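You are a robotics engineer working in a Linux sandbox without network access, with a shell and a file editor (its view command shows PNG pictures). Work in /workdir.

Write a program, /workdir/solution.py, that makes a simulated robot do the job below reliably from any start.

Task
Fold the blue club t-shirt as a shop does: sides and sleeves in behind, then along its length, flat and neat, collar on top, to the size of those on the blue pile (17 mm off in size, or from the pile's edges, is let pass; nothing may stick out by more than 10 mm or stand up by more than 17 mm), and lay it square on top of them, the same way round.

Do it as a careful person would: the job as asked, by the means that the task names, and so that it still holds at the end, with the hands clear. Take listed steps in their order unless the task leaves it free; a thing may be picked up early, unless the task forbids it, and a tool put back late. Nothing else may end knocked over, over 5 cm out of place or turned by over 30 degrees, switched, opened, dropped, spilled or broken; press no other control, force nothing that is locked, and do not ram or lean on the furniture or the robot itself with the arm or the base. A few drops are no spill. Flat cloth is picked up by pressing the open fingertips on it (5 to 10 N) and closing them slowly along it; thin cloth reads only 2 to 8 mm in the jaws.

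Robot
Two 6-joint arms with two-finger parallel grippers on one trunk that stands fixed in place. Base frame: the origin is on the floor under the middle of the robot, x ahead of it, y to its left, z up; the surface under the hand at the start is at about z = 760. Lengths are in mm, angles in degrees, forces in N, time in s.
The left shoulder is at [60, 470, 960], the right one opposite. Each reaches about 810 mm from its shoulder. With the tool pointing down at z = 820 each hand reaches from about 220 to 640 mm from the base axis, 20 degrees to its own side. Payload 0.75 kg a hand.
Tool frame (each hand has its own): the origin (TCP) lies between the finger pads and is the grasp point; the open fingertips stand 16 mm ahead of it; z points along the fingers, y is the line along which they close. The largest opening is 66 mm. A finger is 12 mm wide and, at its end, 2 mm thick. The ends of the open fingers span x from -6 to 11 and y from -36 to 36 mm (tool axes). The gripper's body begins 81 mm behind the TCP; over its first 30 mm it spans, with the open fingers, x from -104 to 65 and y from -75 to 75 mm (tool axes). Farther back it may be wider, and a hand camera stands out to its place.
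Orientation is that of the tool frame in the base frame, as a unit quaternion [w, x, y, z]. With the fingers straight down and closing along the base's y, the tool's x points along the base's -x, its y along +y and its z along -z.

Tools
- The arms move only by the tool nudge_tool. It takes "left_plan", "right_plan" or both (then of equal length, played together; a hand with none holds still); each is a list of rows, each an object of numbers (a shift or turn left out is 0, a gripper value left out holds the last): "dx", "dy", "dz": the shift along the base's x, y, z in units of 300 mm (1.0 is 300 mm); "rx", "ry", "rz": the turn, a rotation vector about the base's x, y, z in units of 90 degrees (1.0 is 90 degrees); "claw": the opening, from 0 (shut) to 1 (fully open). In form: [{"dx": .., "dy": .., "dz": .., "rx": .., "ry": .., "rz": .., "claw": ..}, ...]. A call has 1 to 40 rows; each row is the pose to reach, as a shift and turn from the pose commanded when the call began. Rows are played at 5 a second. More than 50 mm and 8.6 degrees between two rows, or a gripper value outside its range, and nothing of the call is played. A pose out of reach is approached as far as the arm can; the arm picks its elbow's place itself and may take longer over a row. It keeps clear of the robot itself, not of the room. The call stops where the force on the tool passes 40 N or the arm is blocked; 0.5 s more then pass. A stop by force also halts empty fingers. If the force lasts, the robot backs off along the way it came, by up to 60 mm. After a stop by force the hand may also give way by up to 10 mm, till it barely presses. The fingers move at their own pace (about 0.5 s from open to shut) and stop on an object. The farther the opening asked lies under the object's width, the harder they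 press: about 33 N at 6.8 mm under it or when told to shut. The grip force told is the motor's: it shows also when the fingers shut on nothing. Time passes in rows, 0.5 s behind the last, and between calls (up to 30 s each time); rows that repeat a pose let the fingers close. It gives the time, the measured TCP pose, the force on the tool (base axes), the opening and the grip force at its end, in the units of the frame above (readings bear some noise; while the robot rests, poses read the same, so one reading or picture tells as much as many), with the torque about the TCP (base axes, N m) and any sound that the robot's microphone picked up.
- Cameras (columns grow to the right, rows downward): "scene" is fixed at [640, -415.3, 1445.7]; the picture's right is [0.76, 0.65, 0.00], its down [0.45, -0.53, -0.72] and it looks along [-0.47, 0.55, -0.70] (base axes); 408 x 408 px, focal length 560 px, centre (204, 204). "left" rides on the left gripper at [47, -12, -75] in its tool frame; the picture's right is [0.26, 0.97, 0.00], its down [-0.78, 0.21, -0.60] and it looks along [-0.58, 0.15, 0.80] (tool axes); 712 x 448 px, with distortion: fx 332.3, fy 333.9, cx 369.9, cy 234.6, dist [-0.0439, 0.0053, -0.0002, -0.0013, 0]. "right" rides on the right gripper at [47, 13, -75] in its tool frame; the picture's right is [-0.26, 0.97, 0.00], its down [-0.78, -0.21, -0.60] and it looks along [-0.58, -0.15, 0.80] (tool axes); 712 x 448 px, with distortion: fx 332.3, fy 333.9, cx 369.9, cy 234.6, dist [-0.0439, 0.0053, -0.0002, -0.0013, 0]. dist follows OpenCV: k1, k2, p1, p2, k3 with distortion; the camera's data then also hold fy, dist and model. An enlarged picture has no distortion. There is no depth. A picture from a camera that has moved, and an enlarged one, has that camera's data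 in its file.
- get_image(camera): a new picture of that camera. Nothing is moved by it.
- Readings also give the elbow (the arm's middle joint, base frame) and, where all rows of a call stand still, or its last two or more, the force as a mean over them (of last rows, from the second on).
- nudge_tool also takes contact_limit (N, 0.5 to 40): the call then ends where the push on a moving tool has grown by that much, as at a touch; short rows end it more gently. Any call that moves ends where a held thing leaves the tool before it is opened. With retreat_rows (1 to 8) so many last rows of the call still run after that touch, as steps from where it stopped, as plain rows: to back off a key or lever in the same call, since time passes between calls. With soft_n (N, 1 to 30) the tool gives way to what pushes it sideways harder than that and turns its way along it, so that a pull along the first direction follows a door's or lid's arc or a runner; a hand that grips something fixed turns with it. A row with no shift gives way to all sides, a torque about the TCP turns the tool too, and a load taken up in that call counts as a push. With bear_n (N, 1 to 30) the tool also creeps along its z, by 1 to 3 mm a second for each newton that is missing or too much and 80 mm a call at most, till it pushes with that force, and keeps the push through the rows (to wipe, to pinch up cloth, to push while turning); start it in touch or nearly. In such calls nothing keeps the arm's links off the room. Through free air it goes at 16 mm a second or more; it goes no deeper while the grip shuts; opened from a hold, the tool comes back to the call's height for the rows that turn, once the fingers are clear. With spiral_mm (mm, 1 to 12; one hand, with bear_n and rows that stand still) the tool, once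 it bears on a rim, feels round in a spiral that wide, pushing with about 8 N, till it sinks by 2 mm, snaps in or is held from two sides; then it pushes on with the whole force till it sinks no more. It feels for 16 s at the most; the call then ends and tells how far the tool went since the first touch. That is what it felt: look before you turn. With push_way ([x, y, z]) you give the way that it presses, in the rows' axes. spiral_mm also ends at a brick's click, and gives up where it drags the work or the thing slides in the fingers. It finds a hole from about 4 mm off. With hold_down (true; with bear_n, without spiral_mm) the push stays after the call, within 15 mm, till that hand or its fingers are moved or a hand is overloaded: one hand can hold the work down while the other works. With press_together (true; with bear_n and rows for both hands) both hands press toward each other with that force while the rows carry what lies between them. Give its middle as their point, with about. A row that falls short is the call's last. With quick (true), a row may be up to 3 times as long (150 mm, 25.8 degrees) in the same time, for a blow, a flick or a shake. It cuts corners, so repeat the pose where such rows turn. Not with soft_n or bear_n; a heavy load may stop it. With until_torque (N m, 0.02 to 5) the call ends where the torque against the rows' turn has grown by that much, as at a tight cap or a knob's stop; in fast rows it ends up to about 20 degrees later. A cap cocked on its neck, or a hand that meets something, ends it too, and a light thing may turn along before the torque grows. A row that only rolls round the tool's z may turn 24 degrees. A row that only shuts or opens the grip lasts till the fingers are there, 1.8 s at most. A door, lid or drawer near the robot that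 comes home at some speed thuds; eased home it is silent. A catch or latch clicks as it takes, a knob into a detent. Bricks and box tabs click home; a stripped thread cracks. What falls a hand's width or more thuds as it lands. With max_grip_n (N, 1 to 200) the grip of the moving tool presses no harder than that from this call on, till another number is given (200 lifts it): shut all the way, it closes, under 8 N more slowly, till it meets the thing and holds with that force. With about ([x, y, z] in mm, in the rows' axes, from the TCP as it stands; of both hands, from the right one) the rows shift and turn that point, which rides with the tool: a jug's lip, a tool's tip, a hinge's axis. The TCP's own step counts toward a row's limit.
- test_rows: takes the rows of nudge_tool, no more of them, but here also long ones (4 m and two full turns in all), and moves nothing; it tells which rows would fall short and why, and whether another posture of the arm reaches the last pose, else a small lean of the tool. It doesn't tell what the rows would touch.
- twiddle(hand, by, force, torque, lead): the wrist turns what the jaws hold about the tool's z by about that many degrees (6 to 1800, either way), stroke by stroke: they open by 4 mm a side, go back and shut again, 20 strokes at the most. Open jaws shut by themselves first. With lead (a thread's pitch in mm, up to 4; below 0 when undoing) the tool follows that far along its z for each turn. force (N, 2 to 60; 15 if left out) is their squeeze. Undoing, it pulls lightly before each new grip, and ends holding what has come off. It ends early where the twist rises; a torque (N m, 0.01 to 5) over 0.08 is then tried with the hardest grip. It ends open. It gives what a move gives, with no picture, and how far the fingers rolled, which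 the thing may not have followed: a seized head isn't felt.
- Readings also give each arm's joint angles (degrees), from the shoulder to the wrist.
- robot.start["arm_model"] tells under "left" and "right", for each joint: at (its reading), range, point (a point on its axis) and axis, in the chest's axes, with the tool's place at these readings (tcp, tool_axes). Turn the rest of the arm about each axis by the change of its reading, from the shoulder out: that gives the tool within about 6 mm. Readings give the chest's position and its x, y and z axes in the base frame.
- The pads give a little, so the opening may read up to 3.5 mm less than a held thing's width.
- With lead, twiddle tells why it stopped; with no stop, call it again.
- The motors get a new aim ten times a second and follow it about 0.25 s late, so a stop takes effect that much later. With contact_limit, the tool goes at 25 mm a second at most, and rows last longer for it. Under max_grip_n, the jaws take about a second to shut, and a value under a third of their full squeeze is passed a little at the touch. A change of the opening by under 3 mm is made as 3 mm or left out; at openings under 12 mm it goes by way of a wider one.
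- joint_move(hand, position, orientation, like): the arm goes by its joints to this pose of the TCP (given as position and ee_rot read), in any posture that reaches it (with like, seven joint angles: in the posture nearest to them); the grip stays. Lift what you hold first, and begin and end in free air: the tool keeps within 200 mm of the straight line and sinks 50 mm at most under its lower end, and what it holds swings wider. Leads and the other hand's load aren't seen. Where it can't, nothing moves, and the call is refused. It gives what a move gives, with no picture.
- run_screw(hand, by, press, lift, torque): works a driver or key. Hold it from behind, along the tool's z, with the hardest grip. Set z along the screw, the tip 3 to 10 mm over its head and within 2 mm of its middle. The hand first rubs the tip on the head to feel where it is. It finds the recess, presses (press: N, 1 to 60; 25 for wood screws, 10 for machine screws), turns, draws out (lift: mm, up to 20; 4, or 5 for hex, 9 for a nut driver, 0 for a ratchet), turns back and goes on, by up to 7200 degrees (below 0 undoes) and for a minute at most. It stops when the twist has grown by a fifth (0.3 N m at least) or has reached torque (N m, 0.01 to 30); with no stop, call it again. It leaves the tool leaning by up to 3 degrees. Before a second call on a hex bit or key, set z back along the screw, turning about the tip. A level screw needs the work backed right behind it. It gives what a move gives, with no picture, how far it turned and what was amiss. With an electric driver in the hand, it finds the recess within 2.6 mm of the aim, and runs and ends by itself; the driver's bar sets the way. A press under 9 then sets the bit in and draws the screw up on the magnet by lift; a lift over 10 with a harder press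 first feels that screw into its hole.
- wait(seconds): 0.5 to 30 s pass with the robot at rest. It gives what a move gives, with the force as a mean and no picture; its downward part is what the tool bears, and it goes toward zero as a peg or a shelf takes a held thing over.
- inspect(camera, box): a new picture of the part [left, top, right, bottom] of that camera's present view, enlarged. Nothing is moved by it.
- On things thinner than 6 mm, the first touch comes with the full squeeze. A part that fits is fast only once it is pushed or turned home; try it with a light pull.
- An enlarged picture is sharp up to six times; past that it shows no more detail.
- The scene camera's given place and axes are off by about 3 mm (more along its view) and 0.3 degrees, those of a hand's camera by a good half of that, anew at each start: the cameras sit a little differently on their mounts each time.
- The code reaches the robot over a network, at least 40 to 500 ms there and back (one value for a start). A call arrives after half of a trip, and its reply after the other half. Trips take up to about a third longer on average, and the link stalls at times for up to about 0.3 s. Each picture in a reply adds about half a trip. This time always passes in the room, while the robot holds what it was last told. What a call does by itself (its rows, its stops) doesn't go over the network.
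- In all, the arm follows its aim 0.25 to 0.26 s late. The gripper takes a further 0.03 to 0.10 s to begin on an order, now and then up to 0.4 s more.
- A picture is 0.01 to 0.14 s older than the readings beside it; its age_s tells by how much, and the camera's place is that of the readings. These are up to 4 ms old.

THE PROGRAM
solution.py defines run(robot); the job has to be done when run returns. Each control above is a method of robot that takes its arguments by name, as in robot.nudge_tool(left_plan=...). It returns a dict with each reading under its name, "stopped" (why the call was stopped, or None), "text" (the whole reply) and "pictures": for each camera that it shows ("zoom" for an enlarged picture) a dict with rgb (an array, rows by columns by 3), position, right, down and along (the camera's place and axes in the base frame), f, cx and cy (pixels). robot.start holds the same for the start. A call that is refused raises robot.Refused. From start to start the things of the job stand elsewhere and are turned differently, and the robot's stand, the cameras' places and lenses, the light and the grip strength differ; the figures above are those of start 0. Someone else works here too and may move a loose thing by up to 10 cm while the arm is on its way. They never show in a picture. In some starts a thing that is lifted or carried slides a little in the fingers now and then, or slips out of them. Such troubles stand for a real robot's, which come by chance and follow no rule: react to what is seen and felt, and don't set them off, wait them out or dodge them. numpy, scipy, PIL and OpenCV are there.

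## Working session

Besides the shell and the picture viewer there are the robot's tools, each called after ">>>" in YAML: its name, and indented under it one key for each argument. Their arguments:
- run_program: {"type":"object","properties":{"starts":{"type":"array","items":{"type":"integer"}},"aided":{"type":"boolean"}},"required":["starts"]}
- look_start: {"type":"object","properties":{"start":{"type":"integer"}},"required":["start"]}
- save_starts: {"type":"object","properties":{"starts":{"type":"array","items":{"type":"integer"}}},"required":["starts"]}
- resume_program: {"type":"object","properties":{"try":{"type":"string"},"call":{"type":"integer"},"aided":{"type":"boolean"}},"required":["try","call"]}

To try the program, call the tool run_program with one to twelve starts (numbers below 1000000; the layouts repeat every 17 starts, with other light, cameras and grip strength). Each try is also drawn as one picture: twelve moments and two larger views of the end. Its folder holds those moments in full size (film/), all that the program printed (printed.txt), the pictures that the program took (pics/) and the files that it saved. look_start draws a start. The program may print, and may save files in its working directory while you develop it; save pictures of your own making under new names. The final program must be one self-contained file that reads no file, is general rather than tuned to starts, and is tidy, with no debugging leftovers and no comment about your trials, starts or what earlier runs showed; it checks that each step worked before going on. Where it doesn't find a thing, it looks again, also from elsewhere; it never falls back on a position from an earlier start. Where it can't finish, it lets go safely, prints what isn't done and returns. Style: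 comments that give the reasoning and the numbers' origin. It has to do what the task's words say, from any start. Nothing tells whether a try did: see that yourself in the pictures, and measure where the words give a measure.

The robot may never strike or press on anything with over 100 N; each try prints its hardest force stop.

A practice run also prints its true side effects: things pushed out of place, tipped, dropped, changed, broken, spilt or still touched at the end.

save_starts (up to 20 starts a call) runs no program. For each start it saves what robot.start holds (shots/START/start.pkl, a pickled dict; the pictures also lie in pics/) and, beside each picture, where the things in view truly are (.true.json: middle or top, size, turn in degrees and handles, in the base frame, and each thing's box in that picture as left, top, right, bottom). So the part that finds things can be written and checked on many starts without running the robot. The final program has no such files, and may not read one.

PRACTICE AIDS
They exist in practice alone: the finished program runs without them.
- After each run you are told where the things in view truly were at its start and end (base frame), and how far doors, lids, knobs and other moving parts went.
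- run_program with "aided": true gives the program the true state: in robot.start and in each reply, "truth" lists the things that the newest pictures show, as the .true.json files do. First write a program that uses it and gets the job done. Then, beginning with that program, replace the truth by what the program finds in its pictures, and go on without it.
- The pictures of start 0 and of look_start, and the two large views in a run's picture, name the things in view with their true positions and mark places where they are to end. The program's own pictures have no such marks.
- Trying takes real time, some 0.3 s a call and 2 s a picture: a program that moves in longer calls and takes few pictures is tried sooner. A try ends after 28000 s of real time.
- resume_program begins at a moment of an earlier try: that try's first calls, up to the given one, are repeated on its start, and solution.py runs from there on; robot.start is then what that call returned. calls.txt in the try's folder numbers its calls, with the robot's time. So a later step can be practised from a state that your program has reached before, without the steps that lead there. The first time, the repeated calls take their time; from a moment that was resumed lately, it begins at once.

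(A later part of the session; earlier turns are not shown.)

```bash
            if poses is None:
                raise Trouble("the cloth is out of reach")
            if self.pinch(poses, opening + 4 * miss, 1.5 - 2 * miss):
                if min(self.rig.arms[hand].opening for hand in poses) > least:
                    return
                self.let_go(poses, opening)
            self.survey(self.sight.height)
        raise Trouble("the fingers got no hold of the cloth")

    def pinch(self, poses, opening, height):
        """Shut the fingers on the table at these poses, unless a look from close by shows the shirt moved."""
        rig = self.rig
        rig.go({**outlook(OVER_PILE), **{hand: pose.shifted(UP * 75, JAWS) for hand, pose in poses.items()}})
        if not all([self.sight.agrees(rig.look(hand), self.pile, pose.tip) for hand, pose in poses.items()]):
            print('DBG moved')
            return False
        rig.go({hand: pose.shifted(UP * (height + 26), opening) for hand, pose in poses.items()})
        for above in (20.0, 0.0):
            rig.settle({hand: pose.tip + UP * (height + above) for hand, pose in poses.items()}, tries=1)
        rig.grip(poses, 0.0)
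        print('DBG pinch', {h: (rig.pose(h).tip - p.tip, rig.arms[h].opening, round(p.facing()), round(np.degrees(np.arccos(min(1, -p.axes[2, 2]))))) for h, p in poses.items()})
        return True

    def check_hold(self, hands):
        for hand in hands:
            if self.rig.arms[hand].opening < 0.2:   # empty jaws read 0, two layers of cloth about 2
                raise Trouble("the cloth has slipped from the %s hand" % hand)

    def let_go(self, hands, opening=30.0):
        self.rig.grip(hands, opening)
        self.rig.go({hand: self.rig.pose(hand).shifted(UP * 90) for hand in hands})

    def put_down(self):
        """After a mishap: lower whatever the hands still hold onto the free part of the table, and let go."""
        arms = self.rig.arms
        holding = [hand for hand in HANDS if 0.2 <= arms[hand].opening < 15]
        try:
            tips = {hand: self.rig.pose(hand).tip for hand in holding}
            if holding and max(tip[2] for tip in tips.values()) > TABLE_Z + 40:
                middle = np.mean(list(tips.values()), 0)
                shift = np.array([self.edge + 150, min(middle[1], -80.0), middle[2]]) - middle
                self.rig.go(*({hand: arms[hand].upright(np.r_[(tip + shift)[:2], z]) for hand, tip in tips.items()}
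                              for z in (max(middle[2], TABLE_Z + 200), TABLE_Z + 35)), linked=True)
        finally:
            self.let_go(HANDS, 40.0)

    def lay_line(self, start, end):
        """Hang the shirt from the right hand and lay it in a line: its farthest corner comes to lie free."""
        rig, arm = self.rig, self.rig.arms["right"]
        here = rig.pose("right").tip
        rig.go(*({"right": arm.upright(tip)} for tip in (here + UP * 100, at(start, 540))), stay=3)
        self.check_hold(["right"])
        rig.go(*({"right": arm.upright(tip)} for tip in (at(start, 510), at(end + unit(start - end) * 70, 30), at(end, 18))))
        self.let_go(["right"])


class Hold:
    """The shirt in both hands. Moves are given in a frame that goes with the shirt, and the wrists turn with it.

    A place is (frame, d, n, height); each of the last three is one number, or one for each hand.
    """

    def __init__(self, bench, frame):
        self.bench, self.rig, self.angle = bench, bench.rig, frame.angle
        poses = [self.rig.pose(hand) for hand in HANDS]
        self.d, self.n = frame.local([pose.tip for pose in poses]).T
        straights = [bearing(pose.tip - self.rig.arms[hand].shoulder) for hand, pose in zip(HANDS, poses)]
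        self.facings = [straight + wrap(pose.facing() - straight) for straight, pose in zip(straights, poses)]

    def grips(self, frame, *place):
        """For each hand: the hand's name, its arm, where its fingertips are, and its turn."""
        for hand, facing, d, n, height in zip(HANDS, self.facings, *(np.broadcast_to(value, 2) for value in place)):
            arm, tip = self.rig.arms[hand], at(frame((d, n)), height)
            turn = facing + wrap(frame.angle - self.angle) - bearing(tip - arm.shoulder)
            yield hand, arm, tip, np.clip(turn, -MOST_TURN, MOST_TURN)

    def poses(self, *place):
        return {hand: arm.upright(tip, None, turn) for hand, arm, tip, turn in self.grips(*place)}

    def move(self, *places, **options):
        self.rig.go(*(self.poses(*place) for place in places), linked=True, **options)
        self.bench.check_hold(HANDS)

    def lower(self, *places, step=18.0):
        """The same, slowly, and ending just at the last place with the fingertips level if they can be."""
        last = self.rig.stances({hand: (tip, bearing(tip - arm.shoulder) + turn, np.clip((turn - 30, turn + 30), -MOST_TURN, MOST_TURN))
                                 for hand, arm, tip, turn in self.grips(*places[-1])}) or self.poses(*places[-1])
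        self.rig.go(*(self.poses(*place) for place in places[:-1]), last, linked=True, step=step)
        self.rig.settle({hand: pose.tip for hand, pose in last.items()}, 2.5, 1)
        print('DBG lowered', {h: (self.rig.pose(h).tip - p.tip, self.rig.arms[h].opening, round(p.facing()), round(np.degrees(np.arccos(min(1, -p.axes[2, 2]))))) for h, p in last.items()})
        self.bench.check_hold(HANDS)
E
cat > src/f_fold.py <<'E'


# ---------------------------------------------------------------- spreading and folding

HALF_WIDTH = 92.0
PACKET_LENGTH = 226.0
HEM_PINCH, SHOULDER_PINCH = np.array([12.0, 149.0]), np.array([364.0, 149.0])


class Folder(Bench):

    def left_bound(self):
        """The y up to which the shirt and the left hand may go without touching the pile."""
        return min(self.pile(PILE_OUTLINE)[:, 1].min() - 55, 60.0)

    def line_out(self, pick, leftward=True):
        """Lay the shirt in a line from the first of the tips that `pick` names and the right hand reaches."""
        def choose():
            return next(filter(None, (self.stances({"right": (spot, bearing(out))}) for spot, out in pick())), None)

        self.take(choose, 42.0)
        left, right = np.array([self.edge + 150, 20.0]), np.array([self.edge + 190, -530.0])
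        self.lay_line(*((right, left) if leftward else (left, right)))
        self.survey()

    def open_out(self):
        """Take the line by both ends and lay it toward the robot: a sleeve comes to lie flat on the far side."""
        self.take(lambda: self.stances({hand: (spot, bearing(out)) for hand, (spot, out) in zip(HANDS, self.sight.ends())}))
        left, right = (self.rig.pose(hand).tip[:2] for hand in HANDS)
        lying, laid = Frame(left, bearing(right - left)), Frame((max(self.edge + 20, 270.0), self.left_bound()), -90)
        hold = Hold(self, lying)
        d = hold.d + (0, 10)
        hold.move((lying, d, 0, 70), (laid, d, 365, 370), stay=3)
        hold.move((laid, d, 365, 345), (laid, d, 30, 32), (laid, d, 0, 20), step=30)
        self.let_go(HANDS)
        self.survey()

    def hem_spot(self, frame, side, radius):
        """Where to pinch the hem's corner on this side; None if it isn't within `radius` of its place."""
        corner = np.array([0, SHIRT_SIDE])
        found = self.sight.corner(frame(corner * (1, side)), unit((-1, side)) @ frame.axes, radius)
        return None if found is None else found + ((HEM_PINCH - corner) * (1, side)) @ frame.axes

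    def far_side(self):
        """The lie of a far side that is flat, with its hem on the left, and the poses that take it; else None."""
        lie, side = flat_side(self.sight) or (None, 0)
        if side == 1 and abs(wrap(lie.frame.angle + 90)) < 75:
            frame = lie.frame
            poses = self.stances({"left": (self.hem_spot(frame, 1, 75), frame.angle),
                                  "right": (frame(SHOULDER_PINCH), frame.angle)}, wrap(-90 - frame.angle))
            return poses and (lie, poses)
        return None

    def turn_over(self):
        """Hang the shirt by the hem's corner and the shoulder of its far side and lay it toward the robot.

        If it comes to lie on its face, that side is folded over at once, and True is returned.
        """
        lies = []

        def choose():
            lie, poses = self.far_side() or (None, None)
            lies.append(lie)
            return poses

        self.take(choose, 34.0)
        lying, fold = lies[-1].frame, lies[-1].front
        laid = Frame((max(self.edge + 117, 390.0), 5.0) if fold else (max(self.edge + 140, 400.0), min(self.left_bound(), 40.0)), -90)
        hold = Hold(self, lying)
        d = HEM_PINCH[0] + np.array([0, min(SHOULDER_PINCH[0] - HEM_PINCH[0] + 4, np.ptp(hold.d) + 30)])
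        print('DBG side hold', hold.d, hold.n, d)
        middle = Frame((lying((0, SHIRT_SIDE)) + laid((0, 215))) / 2, -90 + wrap(lying.angle + 90) / 2)
        hold.move((lying, hold.d, hold.n, 60), (middle, d, 0, 250), (laid, d, (215, 270), 415), stay=3)
        lay = (laid, d, (215, 270), 395), (laid, d, 190, 295)
        if fold:
            # The sleeve hangs from the hand: it is carried across first and then laid on the way back.
            hold.move(*lay, (laid, d, -130, 90), step=25)
            hold.move((laid, d, -90, 100), (laid, d, 35, 100), step=22, stay=1)
            dbg_hang(self, 'over', at(laid((200, 0)), 30), 240)
            hold.lower(*((laid, d, n, height) for n, height in ((35, 80), (0, 68), (-30, 45), (-49, self.low[0]))))
        else:
            hold.move(*lay, (laid, d, -110, 45), (laid, d, -149, 18), step=25)
        self.let_go(HANDS, 34.0)
        self.survey()
        return fold

    def near_fold(self, frame):
        """How far from the shirt's middle the near fold lies, at the hem and at the sleeve's tip, and how crooked it is."""
        ds = np.arange(20.0, 380, 10)
        widths = np.array([self.sight.reach(frame((d, -HALF_WIDTH)), -frame.axes[1], 45) + HALF_WIDTH for d in ds])
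        line = np.polyfit(ds, widths, 1)
        return np.polyval(line, (HEM_PINCH[0], SLEEVE_TIP[0])), np.abs(widths - np.polyval(line, ds)).max()

    def half_folded(self):
        """The lie of the shirt on its face with a neat near fold; None if it lies otherwise."""
        lie = Lie(self.sight, cut(SHIRT, (0, -70), (0, -1)))
        widths, crooked = self.near_fold(lie.frame)
        print('DBG half', round(lie.misfit, 1), lie.front, lie.frame.origin, round(lie.frame.angle), widths, round(crooked))
        neat = lie.misfit < 3.5 and np.abs(widths - HALF_WIDTH).max() < 20 and crooked < 12
        return lie if neat and not lie.front else None

    def loose_tips(self):
        """Tips to hang the shirt from, best first: a known corner of the hem, else the tip that stands off
        from the line last held, as that one unrolls the rest."""
        sight, tips = self.sight, []
        lie, side = flat_side(sight) or (None, 0)
        spot = lie and self.hem_spot(lie.frame, side, 75)
        if spot is not None:
            tips.append((spot, spot - sight.points.mean(0)))
        (left, _), (right, _) = sight.ends()
        way = across(unit(left - right))
        off = (sight.points - left) @ way
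        return tips + [sight.tip(way * np.sign(off.max() + off.min())), sight.tip(heading(-90))]

    def spread(self):
        """Work the heap open till it lies face down with its near side folded in."""
        self.line_out(lambda: [self.sight.tip(heading(way), 18) for way in (-90, -135, 180)], leftward=False)
        snapshot(self, 'a_heap', state=False)
        self.line_out(lambda: self.sight.ends())
        snapshot(self, 'b0_line', state=False)
        self.open_out()
        snapshot(self, 'b0_open')
        for round in range(1, 12):
            if _LOG['clock'] > self.patience: break
            try:
                if self.far_side():
                    done = self.turn_over() and self.half_folded()
                    snapshot(self, 'b%d_turn' % round)
                    if done:
                        return
                else:
                    self.line_out(self.loose_tips)
                    snapshot(self, 'b%d_line' % round, state=False)
                    self.open_out()
                    snapshot(self, 'b%d_open' % round)
            except Trouble as trouble:
                print('TROUBLE', trouble)
                self.put_down()
                self.survey()
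                snapshot(self, 'b%d_trouble' % round, state=False)
        raise Trouble("the shirt could not be spread out")

    def fold_far(self):
        """Roll the far side over, low, by the hem's corner and the sleeve's tip, till the strip is as wide as the pile."""
        frames = []

        def choose():
            lie = self.half_folded()
            if lie is None:
                raise Trouble("the near fold has come undone")
            frame = lie.frame
            frames.append(frame)
            tip = self.sight.corner(frame(SLEEVE_TIP), unit((0.2, 1)) @ frame.axes, 32)
            return self.stances({"left": (self.hem_spot(frame, 1, 32), frame.angle),
                                 "right": (None if tip is None else tip + (-3, -12) @ frame.axes, frame.angle)})

        self.take(choose, 34.0)
        frame = frames[-1]
        hold = Hold(self, frame)
        d, fold = hold.d + (-1, 4), 2 * HALF_WIDTH - self.near_fold(frame)[0] + 9
        print('DBG far', 'hold', hold.d, hold.n, 'fold', fold)
        flap = hold.n - fold
        hold.lower(*((frame, d, fold + flap * share, height) for share, height in
                     ((0.9, (20, 30)), (0.45, (34, 65)), (0, (38, 78)), (-0.55, (30, 58)), (-1, self.low[0] + np.array([0, 9])))))
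        self.let_go(HANDS, 34.0)
        self.survey(10.0)

    def strip(self):
        """The frame of the shirt with both sides folded in; its collar is on the right."""
        frame = Lie(self.sight, between(HALF_WIDTH, -HALF_WIDTH), whole=True).frame
        frame = frame if abs(wrap(frame.angle + 90)) < 90 else Frame(frame((SHIRT_LENGTH - 10, 0)), frame.angle + 180)
        s = self.sight
        print('DBG strip', frame.origin, round(frame.angle), 'widths', [round(sum(s.reach(frame((d, k * 92)), frame.axes[1] * k, 40) + 92 for k in (1, -1))) for d in (20, 100, 200, 300, 370)],
              'hem', [s.reach(frame((0, n)), -frame.axes[0], 40) for n in (-68, 0, 68)], 'collar', [s.reach(frame((424, n)), frame.axes[0], 50) for n in (-53, 0, 53)])
        return frame

    def fold_hem(self):
        """Lift the hem, draw the strip toward the middle of the table by it, and lay the hem on the shoulders."""
        frames = []

        def choose():
            frame = self.strip()
            frames.append(frame)
            spots = [frame((0, n)) for n in (-68, 68)]
            return self.stances({hand: (spot + frame.axes[0] * (14 - self.sight.reach(spot, -frame.axes[0], 30)), frame.angle + 90)
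                                 for hand, spot in zip(HANDS, spots)})

        self.take(choose, self.hem_bite, 1.2)
        lying = frames[-1]
        hold = Hold(self, lying)
        n = hold.n + (-2, 2)
        laid = Frame(lying((-(40 - lying((SHIRT_LENGTH - PACKET_LENGTH, 0))[1]), 0)), lying.angle)
        print('DBG hem', 'hold', hold.d, hold.n, 'laid', laid.origin)
        hold.move((lying, hold.d, n, 45), (lying, -25, n, 120), (laid, 100, n, 190), step=22, stay=1)
        dbg_hang(self, 'hemup')
        hold.lower(*((laid, d, n, height) for d, height in ((135, 175), (205, 145), (275, 105), (330, 62), (355, self.low[1] + 12))), step=22)
        self.let_go(HANDS, self.hem_bite)
        self.survey(18.0)

    def packet(self):
        """The frame of the folded shirt, from the middle of its fold toward the collar, and its length and width."""
        sight = self.sight
        box = mirrored([(-PACKET_LENGTH / 2, HALF_WIDTH), (PACKET_LENGTH / 2 - 10, HALF_WIDTH)])
        frame = Lie(sight, box, whole=True).frame
        frame = Frame(frame.origin, -90 + wrap(2 * (frame.angle + 90)) / 2)

        def extent(way, offsets):
            return np.array([sight.reach(frame(way * 100 + across(way) * offset), way @ frame.axes, 60) + 100 for offset in offsets])

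        far, near = (extent(np.array([0, side]), np.arange(-70, 71, 10)).mean() for side in (1, -1))
        fold, collar = (extent(np.array([end, 0]), np.arange(-60, 61, 10)) for end in (-1, 1))
        print('DBG packet', frame.origin, round(frame.angle), 'width', round(far + near), 'fold', fold, 'collar', collar)
        return Frame(frame((-fold.mean(), (far - near) / 2)), frame.angle), fold.mean() + collar.max(), far + near
E
python3 - <<'E'
p='/workdir/src/d_sight.py'; s=open(p).read()
s=s.replace("        self.views = views\n","        self.views, self.height = views, height\n")
open(p,'w').write(s)
p='/workdir/src/g_pile.py'; s=open(p).read()
a=s.index('    def bring_within_reach')
s=s[:a]+'''    def bring_within_reach(self, left_end):
        shoulder = self.rig.arms["right"].shoulder[:2]
        box = mirrored([(-111, 92), (111, 92)])

        def barred(poses):
            corners = points_of(poses, box)
            return np.maximum(self.edge + 5 - corners[..., 0].min(1), left_end + 15 - corners[..., 1].min(1))

        def miss(poses, spare=14.0):
            return np.maximum(np.linalg.norm(points_of(poses, [(60, -66)])[:, 0] - shoulder, axis=1) - 750 + spare, 0)

        for _ in range(5):
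            if miss(pose_of(self.pile)[None], 0.0)[0] <= 0:
                return
            self.push(*self.next_push(miss, barred))
            self.see_pile()
        raise Trouble("the pile could not be brought within reach")

    def stack(self):
        packets = []

        def choose():
            frame, length, width = self.packet()
            packets.append((frame, length))
            return self.stances({hand: (frame((length - self.stub, side * (width / 2 - 24))), frame.angle + 90)
                                 for hand, side in zip(HANDS, (-1, 1))}, wrap(self.pile.angle + 180 - frame.angle) - 8)

        self.take(choose, self.bite, 1.5)
        (lying, length), pile = packets[-1], self.pile
        hold = Hold(self, lying)
        n, free = hold.n + (-2, 2), hold.d.mean() - self.bite / 2 + 4
        print('DBG flip hold', hold.d, hold.n, 'length', length, 'free', free)
        # From the fold's place on the pile toward the robot: the packet is laid at negative d, on its other face.
        laid = Frame(pile((-length / 2, 0)), pile.angle + 180)
        middle = Frame((lying.origin + laid.origin) / 2, lying.angle + wrap(laid.angle - lying.angle) / 2)
        hold.move((lying, hold.d - 5, n, 45), (lying, 0.7 * free, n, 0.8 * free), (lying, 0.35 * free, n, free + 20),
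                  (lying, 30, n, free + PILE_TOP + 25), step=20, stay=1)
        dbg_hang(self, 'lift')
        hold.move((middle, 20, n, free + PILE_TOP + 25), (laid, 0, n, free + PILE_TOP + 15), step=22, stay=3)
        dbg_hang(self, 'hang')
        hold.lower(*((laid, -free * ahead, n, PILE_TOP + free * up + 15) for ahead, up in
                     ((0.05, 0.9), (0.4, 0.78), (0.72, 0.5), (0.92, 0.22), (1.0, 0.03))))
        dbg_hang(self, 'down', at(pile.origin, 50))
        self.rig.grip(HANDS, self.bite)
        dbg_hang(self, 'open', at(pile.origin, 50))
        ahead = np.r_[pile.axes[0], 0]
        self.rig.go(*({hand: self.rig.pose(hand).shifted(by) for hand in HANDS} for by in (ahead * 25 + UP * 12, ahead * 35 + UP * 90)), step=20)
'''
open(p,'w').write(s)
E
cat > fake.py <<'E'
# offline: a perfect robot, to check paths
exec(open('off.py').read())
exec(open('src/dbg.py').read().split('import builtins')[0]); exec(open('xlib.py').read())
class Fake:
    Refused=Exception
    def __init__(s,path):
        d=pickle.load(open(path,'rb')); s.st={'clock':0,'text':'','stopped':None}
        for h in HANDS:
            a=d['arms'][h]; s.put(h,a['tcp'],a['axes'],66)
        s.start=dict(s.st); s.rows=0
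    def put(s,h,p,ax,w):
        x,y,z,q=Rotation.from_matrix(ax).as_quat(); s.st.update({h+'_position':np.round(p,1).tolist(),h+'_ee_rot':[q,x,y,z],h+'_grip_width':w,h+'_joint angles':[0]*7,h+'_ft_force':0})
    def nudge_tool(s,**k):
        worst={}; T={}
        for h in HANDS:
            if h+'_plan' in k:
                a=B.rig.arms[h]; T[h]=[]
                for r in k[h+'_plan']:
                    p=a.aim.tip+300*np.array([r['dx'],r['dy'],r['dz']]); ax=rot(np.array([r['rx'],r['ry'],r['rz']])*np.pi/2)@a.aim.axes
                    T[h].append((p+ax@TIP,ax)); worst[h]=min(worst.get(h,99),round(float(a.spare(p+ax@TIP,ax[None])[0]),1))
                w=r.get('claw'); s.put(h,p,ax,s.st[h+'_grip_width'] if w is None else max(w*66,3))
        g=min(gaps(l[0],l[1][None],r[0],r[1][None])[0,0] for l,r in zip(T['left'],T['right'])) if len(T)==2 else 999
        n=len(T[h]); s.st['clock']+=0.2*n+0.7
        s.st['text']='spare %s gap %d '%(worst,g)+' '.join('%s f%d l%d'%(h[0],Pose(*T[h][-1]).facing(),np.degrees(np.arccos(min(1,-T[h][-1][1][2,2])))) for h in T)
        return dict(s.st)
def fake(path):
    global B,PLAY,dbg_hang,snapshot
    PLAY=PLAY*0; dbg_hang=snapshot=lambda *a,**k:None
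    B=b=new_bench(Fake(path),path,Mover)
    for a in b.rig.arms.values(): a.sightings=[]; a.offset=a.rest=np.zeros(6); a.strain=np.zeros(3); a.aim=Pose(a.tcp,a.axes)
    b.rig.look=lambda h:None; Sight.agrees=lambda *a:True
    b.survey=lambda *a:b.rig.go(outlook(OVER_SHIRT,max(0.0,b.edge-240)))
    b.low=(10,10); b.hem_bite=36; b.stub=58; b.bite=52
    return b
E
cat > t12.py <<'E'
exec(open('fake.py').read())
b=fake('runs/025_start1/strip.pkl'); t=time.time()
b.fold_hem(); print('cpu',time.time()-t)
b.packet=lambda:(Frame((420,40),-90),226,184); b.set_pile(Frame((480,150),0)); b.stack(); print('cpu',time.time()-t)
b=fake('runs/025_start8/near2.pkl'); b.turn_over()
E
python3 t12.py | cut -c1-230
```

```text
DBG strip [413.1  17.7] 273 widths [174, 182, 181, 182, 176] hem [9.0, 1.0, -3.0] collar [-13.5, -13.5, -2.0]
   #78 t=4.7 real=0 n=20  l:[334.9, 8.4, 847.2] w=66.0 F=0 r:[478.8, 4.2, 850.9] w=66.0 F=0 spare {'left': 2.9, 'right': 0.3} gap 7 l f-176 l32 r f3 l20
   #79 t=5.800000000000001 real=0 n=2  l:[334.9, 8.5, 799.8] w=36.0 F=0 r:[478.9, 4.3, 803.4] w=36.0 F=0 spare {'left': 19.1, 'right': 0.9} gap 18 l f-176 l32 r f3 l20
   #80 t=6.9 real=0 n=2  l:[335.0, 8.4, 793.8] w=36.0 F=0 r:[478.8, 4.2, 797.4] w=36.0 F=0 spare {'left': 19.1, 'right': 1.1} gap 18 l f-176 l31 r f3 l19
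   #81 t=8.0 real=0 n=2  l:[334.9, 8.2, 774.0] w=36.0 F=0 r:[478.8, 4.3, 777.6] w=36.0 F=0 spare {'left': 18.1, 'right': 0.6} gap 18 l f-176 l31 r f3 l19
   #82 t=8.9 real=0 n=1  l:[334.9, 8.2, 774.0] w=3 F=0 r:[478.8, 4.3, 777.6] w=3 F=0 spare {'left': 18.1, 'right': 0.6} gap 18 l f-176 l31 r f3 l19
DBG pinch {'left': (array([-0.2,  0.1,  1.7]), 3, -177, 32), 'right': (array([-0.3, -0.2,  1.7]), 3, 3, 20)}
DBG hem hold [ 4.8 17.2] [-68.2  67.7] laid [401.2 237.4]
   #83 t=12.4 real=0 n=14  l:[324.4, 133.1, 960.6] w=3 F=0 r:[471.7, 131.0, 961.6] w=3 F=0 spare {'left': 16.3, 'right': 0.2} gap 14 l f-176 l39 r f15 l48
   #84 t=16.9 real=0 n=19  l:[339.2, -118.5, 793.5] w=3 F=0 r:[492.6, -113.2, 798.0] w=3 F=0 spare {'left': 0.7, 'right': 0.0} gap 14 l f168 l35 r f3 l0
DBG lowered {'left': (array([-0.,  0.,  0.]), 3, 168, 36), 'right': (array([ 0., -0.,  0.]), 3, 3, 0)}
   #85 t=17.799999999999997 real=0 n=1  l:[339.2, -118.5, 793.5] w=36.0 F=0 r:[492.6, -113.2, 798.0] w=36.0 F=0 spare {'left': 1.2, 'right': 6.4} gap 60 l f168 l36 r f3 l0
   #86 t=19.099999999999998 real=0 n=3  l:[339.1, -118.3, 883.4] w=36.0 F=0 r:[492.6, -113.2, 888.0] w=36.0 F=0 spare {'left': 0.6, 'right': 3.7} gap 60 l f168 l36 r f3 l0
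   #87 t=23.599999999999998 real=0 n=19  l:[371.4, 170.3, 1186.2] w=66.0 F=0 r:[331.7, -404.5, 1210.1] w=66.0 F=0 spare {'left': 1.4, 'right': 2.0} gap 37 l f-59 l10 r f108 l11
cpu 2.7411088943481445
   #88 t=27.5 real=0 n=16  l:[343.9, -125.9, 848.9] w=66.0 F=0 r:[490.5, -128.0, 851.0] w=66.0 F=0 spare {'left': 1.5, 'right': 5.5} gap 29 l f-14 l40 r f0 l0
   #89 t=28.6 real=0 n=2  l:[343.9, -125.8, 801.3] w=52.0 F=0 r:[490.5, -128.0, 803.5] w=52.0 F=0 spare {'left': 1.7, 'right': 8.0} gap 44 l f-14 l39 r f0 l0
   #90 t=29.700000000000003 real=0 n=2  l:[343.9, -125.8, 795.5] w=52.0 F=0 r:[490.5, -128.0, 797.5] w=52.0 F=0 spare {'left': 1.6, 'right': 8.3} gap 44 l f-15 l39 r f0 l0
   #91 t=30.800000000000004 real=0 n=2  l:[343.8, -125.8, 775.6] w=52.0 F=0 r:[490.8, -127.8, 777.6] w=52.0 F=0 spare {'left': 0.4, 'right': 7.5} gap 45 l f-15 l39 r f0 l1
   #92 t=31.700000000000003 real=0 n=1  l:[343.8, -125.8, 775.6] w=3 F=0 r:[490.8, -127.8, 777.6] w=3 F=0 spare {'left': 0.4, 'right': 7.5} gap 45 l f-15 l39 r f0 l1
DBG pinch {'left': (array([-0.2,  0.3,  1.7]), 3, -15, 40), 'right': (array([-0.1, -0.1,  1.7]), 3, 0, 0)}
DBG flip hold [167.7 168.1] [-68.2  67.9] length 226 free 145.89878647812884
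   #93 t=35.6 real=0 n=16  l:[340.9, 9.3, 986.4] w=3 F=0 r:[487.8, 4.8, 988.1] w=3 F=0 spare {'left': 2.8, 'right': 0.1} gap 15 l f-11 l41 r f2 l24
   #94 t=39.7 real=0 n=17  l:[366.4, 221.7, 979.0] w=3 F=0 r:[364.9, 72.9, 977.3] w=3 F=0 spare {'left': 20.3, 'right': 0.1} gap 14 l f-104 l14 r f-78 l19
   #95 t=43.0 real=0 n=13  l:[512.3, 217.8, 837.4] w=3 F=0 r:[507.5, 70.9, 833.6] w=3 F=0 spare {'left': 14.0, 'right': 0.0} gap 14 l f-105 l0 r f-92 l34
DBG lowered {'left': (array([0., 0., 0.]), 3, -105, 0), 'right': (array([-0., -0., -0.]), 3, -87, 0)}
   #96 t=43.9 real=0 n=1  l:[512.3, 217.8, 837.4] w=52.0 F=0 r:[507.5, 70.9, 833.6] w=52.0 F=0 spare {'left': 14.0, 'right': 0.4} gap 16 l f-105 l0 r f-92 l34
   #97 t=45.8 real=0 n=6  l:[547.3, 217.8, 927.4] w=52.0 F=0 r:[541.2, 69.4, 921.6] w=52.0 F=0 spare {'left': 4.0, 'right': 0.0} gap 17 l f-105 l0 r f-96 l43
cpu 3.5467679500579834
DBG side 1.8 1 True 273
   #103 t=2.9000000000000004 real=0 n=11  l:[568.8, 33.9, 849.4] w=66.0 F=0 r:[591.3, -326.9, 851.0] w=66.0 F=0 spare {'left': 0.9, 'right': 5.6} gap 214 l f-82 l36 r f92 l0
   #104 t=4.0 real=0 n=2  l:[568.8, 33.9, 801.9] w=34.0 F=0 r:[591.3, -326.9, 803.5] w=34.0 F=0 spare {'left': 1.2, 'right': 7.9} gap 214 l f-82 l36 r f92 l0
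   #105 t=5.1 real=0 n=2  l:[568.7, 33.9, 796.0] w=34.0 F=0 r:[591.4, -326.9, 797.5] w=34.0 F=0 spare {'left': 1.2, 'right': 8.2} gap 213 l f-82 l35 r f92 l0
   #106 t=6.199999999999999 real=0 n=2  l:[568.8, 34.0, 776.2] w=34.0 F=0 r:[591.6, -326.9, 777.7] w=34.0 F=0 spare {'left': 0.5, 'right': 7.4} gap 212 l f-82 l35 r f92 l1
   #107 t=7.1 real=0 n=1  l:[568.8, 34.0, 776.2] w=3 F=0 r:[591.6, -326.9, 777.7] w=3 F=0 spare {'left': 0.5, 'right': 7.4} gap 212 l f-82 l35 r f92 l1
DBG pinch {'left': (array([-0.2,  0.3,  1.7]), 3, -82, 36), 'right': (array([-0.2, -0.1,  1.7]), 3, 93, 0)}
DBG side hold [  7.1 364.1] [145.2 148.8] [ 12. 368.]
   #108 t=11.2 real=0 n=17  l:[592.8, 1.3, 1181.7] w=3 F=0 r:[649.0, -362.5, 1186.8] w=3 F=0 spare {'left': 0.3, 'right': 0.3} gap 174 l f-57 l72 r f86 l44
   #109 t=16.5 real=0 n=23  l:[260.2, -9.5, 866.0] w=3 F=0 r:[260.0, -360.5, 866.0] w=3 F=0 spare {'left': 0.0, 'right': 0.0} gap 140 l f-84 l0 r f89 l0
   #110 t=19.0 real=0 n=9  l:[424.2, -8.2, 876.1] w=3 F=0 r:[425.0, -360.5, 876.0] w=3 F=0 spare {'left': 0.5, 'right': 33.6} gap 140 l f-84 l6 r f89 l0
   #111 t=21.9 real=0 n=11  l:[341.2, -9.5, 786.0] w=3 F=0 r:[341.0, -360.5, 786.0] w=3 F=0 spare {'left': 0.4, 'right': 17.9} gap 140 l f-84 l0 r f89 l0
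DBG lowered {'left': (array([-0., -0.,  0.]), 3, -85, 0), 'right': (array([-0.,  0.,  0.]), 3, 90, 0)}
   #112 t=22.799999999999997 real=0 n=1  l:[341.2, -9.5, 786.0] w=34.0 F=0 r:[341.0, -360.5, 786.0] w=34.0 F=0 spare {'left': 7.5, 'right': 17.9} gap 140 l f-84 l0 r f89 l0
   #113 t=24.099999999999998 real=0 n=3  l:[341.2, -9.5, 876.0] w=34.0 F=0 r:[341.0, -360.5, 876.0] w=34.0 F=0 spare {'left': 5.2, 'right': 23.9} gap 140 l f-84 l0 r f89 l0
   #114 t=26.599999999999998 real=0 n=9  l:[371.3, 170.3, 1186.2] w=66.0 F=0 r:[331.7, -404.5, 1210.1] w=66.0 F=0 spare {'left': 2.5, 'right': 2.0} gap 161 l f-59 l10 r f108 l11
```

```bash
cd /workdir && ls && wc -l src/*.py xlib.py exp.py && cat mk.sh
```

```text
exp.py
fake.py
lib0.py
mk.sh
mont.py
o0.py
off.py
old
old_c_arm.py
old_c_arm2.py
old_xlib.py
pics
probe.py
runs
shots
solution.py
src
start0
t1.py
t10.py
t11.py
t12.py
t2.py
t3.py
t4.py
t5.py
t6.py
t7.py
t8.py
t9.py
t_lag.py
t_map.py
t_reach.py
t_survey.py
v
xlib.py
   62 src/a_head.py
  241 src/b_view.py
  366 src/c_arm.py
  243 src/d_sight.py
   67 src/dbg.py
  154 src/e_cloth.py
  213 src/f_fold.py
  119 src/g_pile.py
   57 xlib.py
   28 exp.py
 1550 total
#!/bin/bash
# builds the practice program: library + debugging aids + experiment
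cd /workdir; cat src/[a-z]_*.py src/dbg.py xlib.py ${1:-exp.py} > solution.py; python3 -c "import ast;ast.parse(open('/workdir/solution.py').read())"; date
```

```bash
cd /workdir && cat src/a_*.py src/b_*.py
```

```text
import numpy as np
import cv2
from scipy import ndimage
from scipy.optimize import least_squares
from scipy.spatial.transform import Rotation

HANDS = ("left", "right")
TABLE_Z = 760.0
UP = np.array([0.0, 0.0, 1.0])


def unit(v):
    v = np.asarray(v, float)
    return v / max(np.linalg.norm(v), 1e-9)


def norm(v):
    return float(np.linalg.norm(v))


def rot(vector):
    """Rotation matrix of a rotation vector in radians."""
    return cv2.Rodrigues(np.asarray(vector, float))[0]


def rotvec(matrix):
    return Rotation.from_matrix(matrix).as_rotvec()


def at(xy, height=0.0):
    """The point so far above the table."""
    return np.array([xy[0], xy[1], TABLE_Z + height])


def across(v):
    """A plane vector turned a quarter turn to the left."""
    return np.array([-v[1], v[0]])


def heading(degrees):
    return np.array([np.cos(np.radians(degrees)), np.sin(np.radians(degrees))])


def bearing(v):
    return float(np.degrees(np.arctan2(v[1], v[0])))


def wrap(degrees):
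    return (degrees + 180.0) % 360.0 - 180.0


def disc(radius):
    return cv2.getStructuringElement(cv2.MORPH_ELLIPSE, (2 * radius + 1,) * 2)


def grow(mask, radius):
    return cv2.dilate(mask.astype(np.uint8), disc(radius)) > 0


def shrink(mask, radius):
    return cv2.erode(mask.astype(np.uint8), disc(radius)) > 0


# ---------------------------------------------------------------- pictures

# Top views are drawn on one grid over the table: rows run along x, columns along y.
CELL = 1.5
GRID_ORIGIN = np.array([150.0, -810.0])
GRID_SHAPE = (520, 1000)

# Outlines of the fingers in the left camera, as tangents (right, down); the right
# camera is its mirror image. They are drawn a little wide, as the mounts vary.
OPEN_FINGERS = (
    [(-1.3, -0.27), (-0.30, -0.335), (-0.30, -0.21), (-0.90, 0.78), (-1.3, 0.78)],
    [(0.325, -0.175), (0.262, -0.07), (0.435, 0.78), (1.3, 0.78), (1.3, 0.30), (0.87, 0.13)],
)
SHUT_FINGERS = (
    [(0.01, -0.26), (-0.30, -0.13), (-0.52, -0.16), (-0.67, -0.07), (-0.79, 0.20), (-0.80, 0.38),
     (-1.1, 0.78), (1.0, 0.78), (0.91, 0.35), (0.82, 0.13), (0.46, 0.05)],
)


def to_cells(xy):
    """Table coordinates to (column, row) of the grid."""
    return ((np.asarray(xy, float)[..., :2] - GRID_ORIGIN) / CELL)[..., ::-1]


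def from_cells(cells):
    return np.asarray(cells, float)[..., ::-1] * CELL + GRID_ORIGIN


GRID_XY = from_cells(np.dstack(np.meshgrid(np.arange(GRID_SHAPE[1]),
                                           np.arange(GRID_SHAPE[0])))).astype(np.float32)


def blueness(rgb):
    """How much of a pixel's colour is blue over red, -1 to 1, whatever its brightness."""
    rgb = rgb.astype(np.float32)
    return (rgb[..., 2] - rgb[..., 0]) / (rgb[..., 2] + rgb[..., 0] + 16.0)


class View:
    """One picture with its camera; place and axes are corrected once it has been located."""

    def __init__(self, picture, camera, opening=None):
        self.camera = camera
        self.rgb = np.asarray(picture["rgb"])
        self.told_place = np.array(picture["position"], float)
        axes = np.array([picture["right"], picture["down"], picture["along"]], float).T
        self.told_axes = Rotation.from_matrix(axes).as_matrix()
        self.place, self.axes = self.told_place.copy(), self.told_axes.copy()
        self.focal = np.array([picture["f"], picture.get("fy", picture["f"])], float)
        self.centre = np.array([picture["cx"], picture["cy"]], float)
        self.dist = np.array(picture.get("dist", np.zeros(5)), float)
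        self.located = False
        self.clear = np.ones(self.rgb.shape[:2], np.uint8)
        if opening is not None:
            for outline in OPEN_FINGERS if opening > 60 else SHUT_FINGERS + OPEN_FINGERS * (opening > 12):
                outline = np.array(outline) * (1 if camera == "left" else -1, 1)
                cv2.fillPoly(self.clear, [np.int32(np.round(self.pixels(outline)))], 0)

    def pixels(self, tangents):
        x, y = tangents[..., 0], tangents[..., 1]
        k1, k2, p1, p2, k3 = self.dist.astype(x.dtype)
        r2 = np.minimum(x * x + y * y, 3.0)
        gain = 1 + r2 * (k1 + r2 * (k2 + r2 * k3))
        u = x * gain + 2 * p1 * x * y + p2 * (r2 + 2 * x * x)
        v = y * gain + 2 * p2 * x * y + p1 * (r2 + 2 * y * y)
        return np.stack([u, v], -1) * self.focal.astype(x.dtype) + self.centre.astype(x.dtype)

    def tangents(self, points):
        """Directions of base-frame points in the camera; points behind it land far outside."""
        points = np.asarray(points)
        local = (points - self.place.astype(points.dtype)) @ self.axes.astype(points.dtype)
        return np.where(local[..., 2:] > 5, local[..., :2] / np.maximum(local[..., 2:], 5), 3)

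    def project(self, points):
        return self.pixels(self.tangents(points))

    def rays(self, pixels):
        matrix = np.array([[self.focal[0], 0, self.centre[0]], [0, self.focal[1], self.centre[1]], [0, 0, 1]])
        flat = cv2.undistortPoints(np.asarray(pixels, float).reshape(-1, 1, 2), matrix, self.dist)[:, 0]
        return np.c_[flat, np.ones(len(flat))] @ self.axes.T

    def on_plane(self, pixels, height=0.0):
        rays = self.rays(pixels)
        return (self.place + rays * ((TABLE_Z + height - self.place[2]) / rays[:, 2:]))[:, :2]

    def from_above(self, height=0.0):
        """The picture redrawn on the grid: colours, what is seen, and mm per pixel there."""
        points = np.dstack([GRID_XY, np.full(GRID_SHAPE, TABLE_Z + height, np.float32)])
        uv = np.ascontiguousarray(self.project(points), np.float32)
        colours = cv2.remap(self.rgb, uv, None, cv2.INTER_LINEAR)
        seen = cv2.remap(self.clear * 255, uv, None, cv2.INTER_LINEAR) > 250
        offset = points - self.place.astype(np.float32)
        reach = np.linalg.norm(offset, axis=2)
        depth = np.maximum(offset @ self.axes[:, 2].astype(np.float32), 1)
        coarse = np.sqrt(depth ** 3 / max(self.place[2] - TABLE_Z - height, 1)) / self.focal[0]
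        return colours, seen & (reach < 4 * (self.place[2] - TABLE_Z)), coarse.astype(np.float32)

    def pattern(self):
        """The table cover's pattern from above, free of the lighting, and where it shows."""
        colours, seen, coarse = self.from_above()
        smooth = cv2.GaussianBlur(colours, (0, 0), 1.0)
        blue = shrink(blueness(smooth) > 0.15, 3)
        lit = cv2.blur(smooth.max(2), (9, 9)) > 14
        seen = shrink(seen & lit & ~grow(blue, 7), 1) & (coarse < 4.5)
        weight = seen.astype(np.float32)
        green = np.log(smooth[..., 1].astype(np.float32) + 12)
        mean = cv2.GaussianBlur(green * weight, (0, 0), 6) / (cv2.GaussianBlur(weight, (0, 0), 6) + 1e-6)
        return (green - mean) * weight, seen, coarse


def match_patches(pattern, seen, reference, known, search, half=14, most=110):
    """Pairs of table points that show the same piece of pattern in two top views."""
    size = (2 * half + 1,) * 2
    whole = cv2.blur(seen.astype(np.float32), size) > 0.97
    whole &= cv2.blur(pattern * pattern, size) > 0.08 ** 2
    whole &= cv2.blur(known.astype(np.float32), size) > 0.8
    margin = half + search
    whole[:margin] = whole[-margin - 1:] = whole[:, :margin] = whole[:, -margin - 1:] = False
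    stride = max(6, int(np.sqrt(whole.sum() / most)))
    pairs = []
    for row, col in np.argwhere(whole[::stride, ::stride]) * stride:
        patch = pattern[row - half:row + half + 1, col - half:col + half + 1]
        area = reference[row - margin:row + margin + 1, col - margin:col + margin + 1]
        score = cv2.matchTemplate(area, patch, cv2.TM_CCOEFF_NORMED)
        _, best, _, (u, v) = cv2.minMaxLoc(score)
        if best < 0.55 or not (0 < u < 2 * search and 0 < v < 2 * search):
            continue
        du = (score[v, u + 1] - score[v, u - 1]) / (2 * (2 * best - score[v, u + 1] - score[v, u - 1]) + 1e-9)
        dv = (score[v + 1, u] - score[v - 1, u]) / (2 * (2 * best - score[v + 1, u] - score[v - 1, u]) + 1e-9)
        pairs.append([(col, row), (col + u + du - search, row + v + dv - search)])
    return from_cells(np.array(pairs, float).reshape(-1, 2, 2))


def consistent(pairs, tolerance):
    """The pairs that one mapping between two views of a plane explains."""
    if len(pairs) < 8:
        return pairs[:0]
    _, good = cv2.findHomography(pairs[:, 0], pairs[:, 1], cv2.RANSAC, tolerance)
    good = np.zeros(len(pairs), bool) if good is None else good[:, 0] > 0
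    return pairs[good] if good.sum() >= max(8, 0.3 * len(pairs)) else pairs[:0]


def local_rays(view, xy):
    return (np.c_[xy, np.full(len(xy), TABLE_Z)] - view.place) @ view.axes


def hit_table(place, axes, rays):
    rays = rays @ axes.T
    return place[:2] + rays[:, :2] * ((TABLE_Z - place[2]) / rays[:, 2:])


class TableMap:
    """The pattern of the table cover as a map, on which every later picture is located.

    The arms' readings are degrees off, which is centimetres on the table; the
    pattern gives a camera's place to about a millimetre.
    """

    def __init__(self, views):
        for search, tolerance in ((40, 5.0), (10, 2.5), (4, 1.5)):
            links = self.adjust(views, search, tolerance)
        self.sum = np.zeros(GRID_SHAPE, np.float32)
        self.weight = np.zeros(GRID_SHAPE, np.float32)
        for view, count in zip(views, links):
            view.located = count >= 25
            if view.located:
                self.add(view)

    @staticmethod
    def adjust(views, search, tolerance):
        """Move all cameras till their pictures agree; the told poses are weak anchors."""
        tops = [view.pattern() for view in views]
        ties, links = [], np.zeros(len(views), int)
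        for i in range(len(views)):
            for j in range(i):
                pairs = consistent(match_patches(*tops[i][:2], *tops[j][:2], search, most=50), tolerance)
                if len(pairs):
                    ties.append((i, j, local_rays(views[i], pairs[:, 0]), local_rays(views[j], pairs[:, 1])))
                    links[[i, j]] += len(pairs)
        # Errors of the told poses as the robot's description gives them (mm, radians).
        slack = np.array([[3] * 3 + [0.005] * 3 if v.camera == "scene" else [7] * 3 + [0.07] * 3 for v in views])

        now = np.array([np.r_[v.place - v.told_place, rotvec(v.axes @ v.told_axes.T)] for v in views])

        def poses(x):
            moves = now + x.reshape(-1, 6) * slack
            return [(v.told_place + d[:3], rot(d[3:]) @ v.told_axes) for v, d in zip(views, moves)]

        def misfit(x):
            cameras = poses(x)
            gaps = [(hit_table(*cameras[i], a) - hit_table(*cameras[j], b)).ravel() for i, j, a, b in ties]
            return np.concatenate([gap / np.sqrt(1 + np.abs(gap)) for gap in gaps] + [x + (now / slack).ravel()])

        for view, pose in zip(views, poses(least_squares(misfit, np.zeros(now.size), max_nfev=15).x)):
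            view.place, view.axes = pose
        return links

    def add(self, view, only_new=False):
        pattern, seen, coarse = view.pattern()
        weight = seen / np.maximum(coarse, 1.0) ** 4
        if only_new:
            weight[self.weight > 0] *= 0.05
        self.sum += pattern * weight
        self.weight += weight

    def locate(self, view, search=30):
        """Correct a view's pose by the map; it keeps its predicted pose if too little pattern shows."""
        reference = self.sum / (self.weight + 1e-9)
        place, axes = view.place, view.axes
        slack = np.array([6.0] * 3 + [0.03] * 3)
        for reach, tolerance in ((search, 4.0), (5, 1.5)):
            pattern, seen, _ = view.pattern()
            pairs = consistent(match_patches(pattern, seen, reference, self.weight > 0, reach), tolerance)
            if len(pairs) < 12:
                view.place, view.axes = place, axes
                return False
            rays = local_rays(view, pairs[:, 0])

            def misfit(x):
                d = x * slack
                return np.r_[(hit_table(place + d[:3], rot(d[3:]) @ axes, rays) - pairs[:, 1]).ravel(), x]

            fit = least_squares(misfit, np.zeros(6))
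            view.place, view.axes = place + (fit.x * slack)[:3], rot((fit.x * slack)[3:]) @ axes
        view.located = True
        return True


def top_view(views, height=0.0):
    """One picture from above, each spot taken from the views that show it best."""
    total = np.zeros(GRID_SHAPE + (3,), np.float32)
    weights = np.zeros(GRID_SHAPE, np.float32)
    for view in views:
        colours, seen, coarse = view.from_above(height)
        inward = np.minimum(cv2.distanceTransform(seen.astype(np.uint8), cv2.DIST_L2, 3) / 15, 1)
        weight = inward ** 2 / np.maximum(coarse, 0.7) ** 6
        total += colours * weight[..., None]
        weights += weight
    return (total / (weights[..., None] + 1e-12)).astype(np.uint8), weights > 0
```

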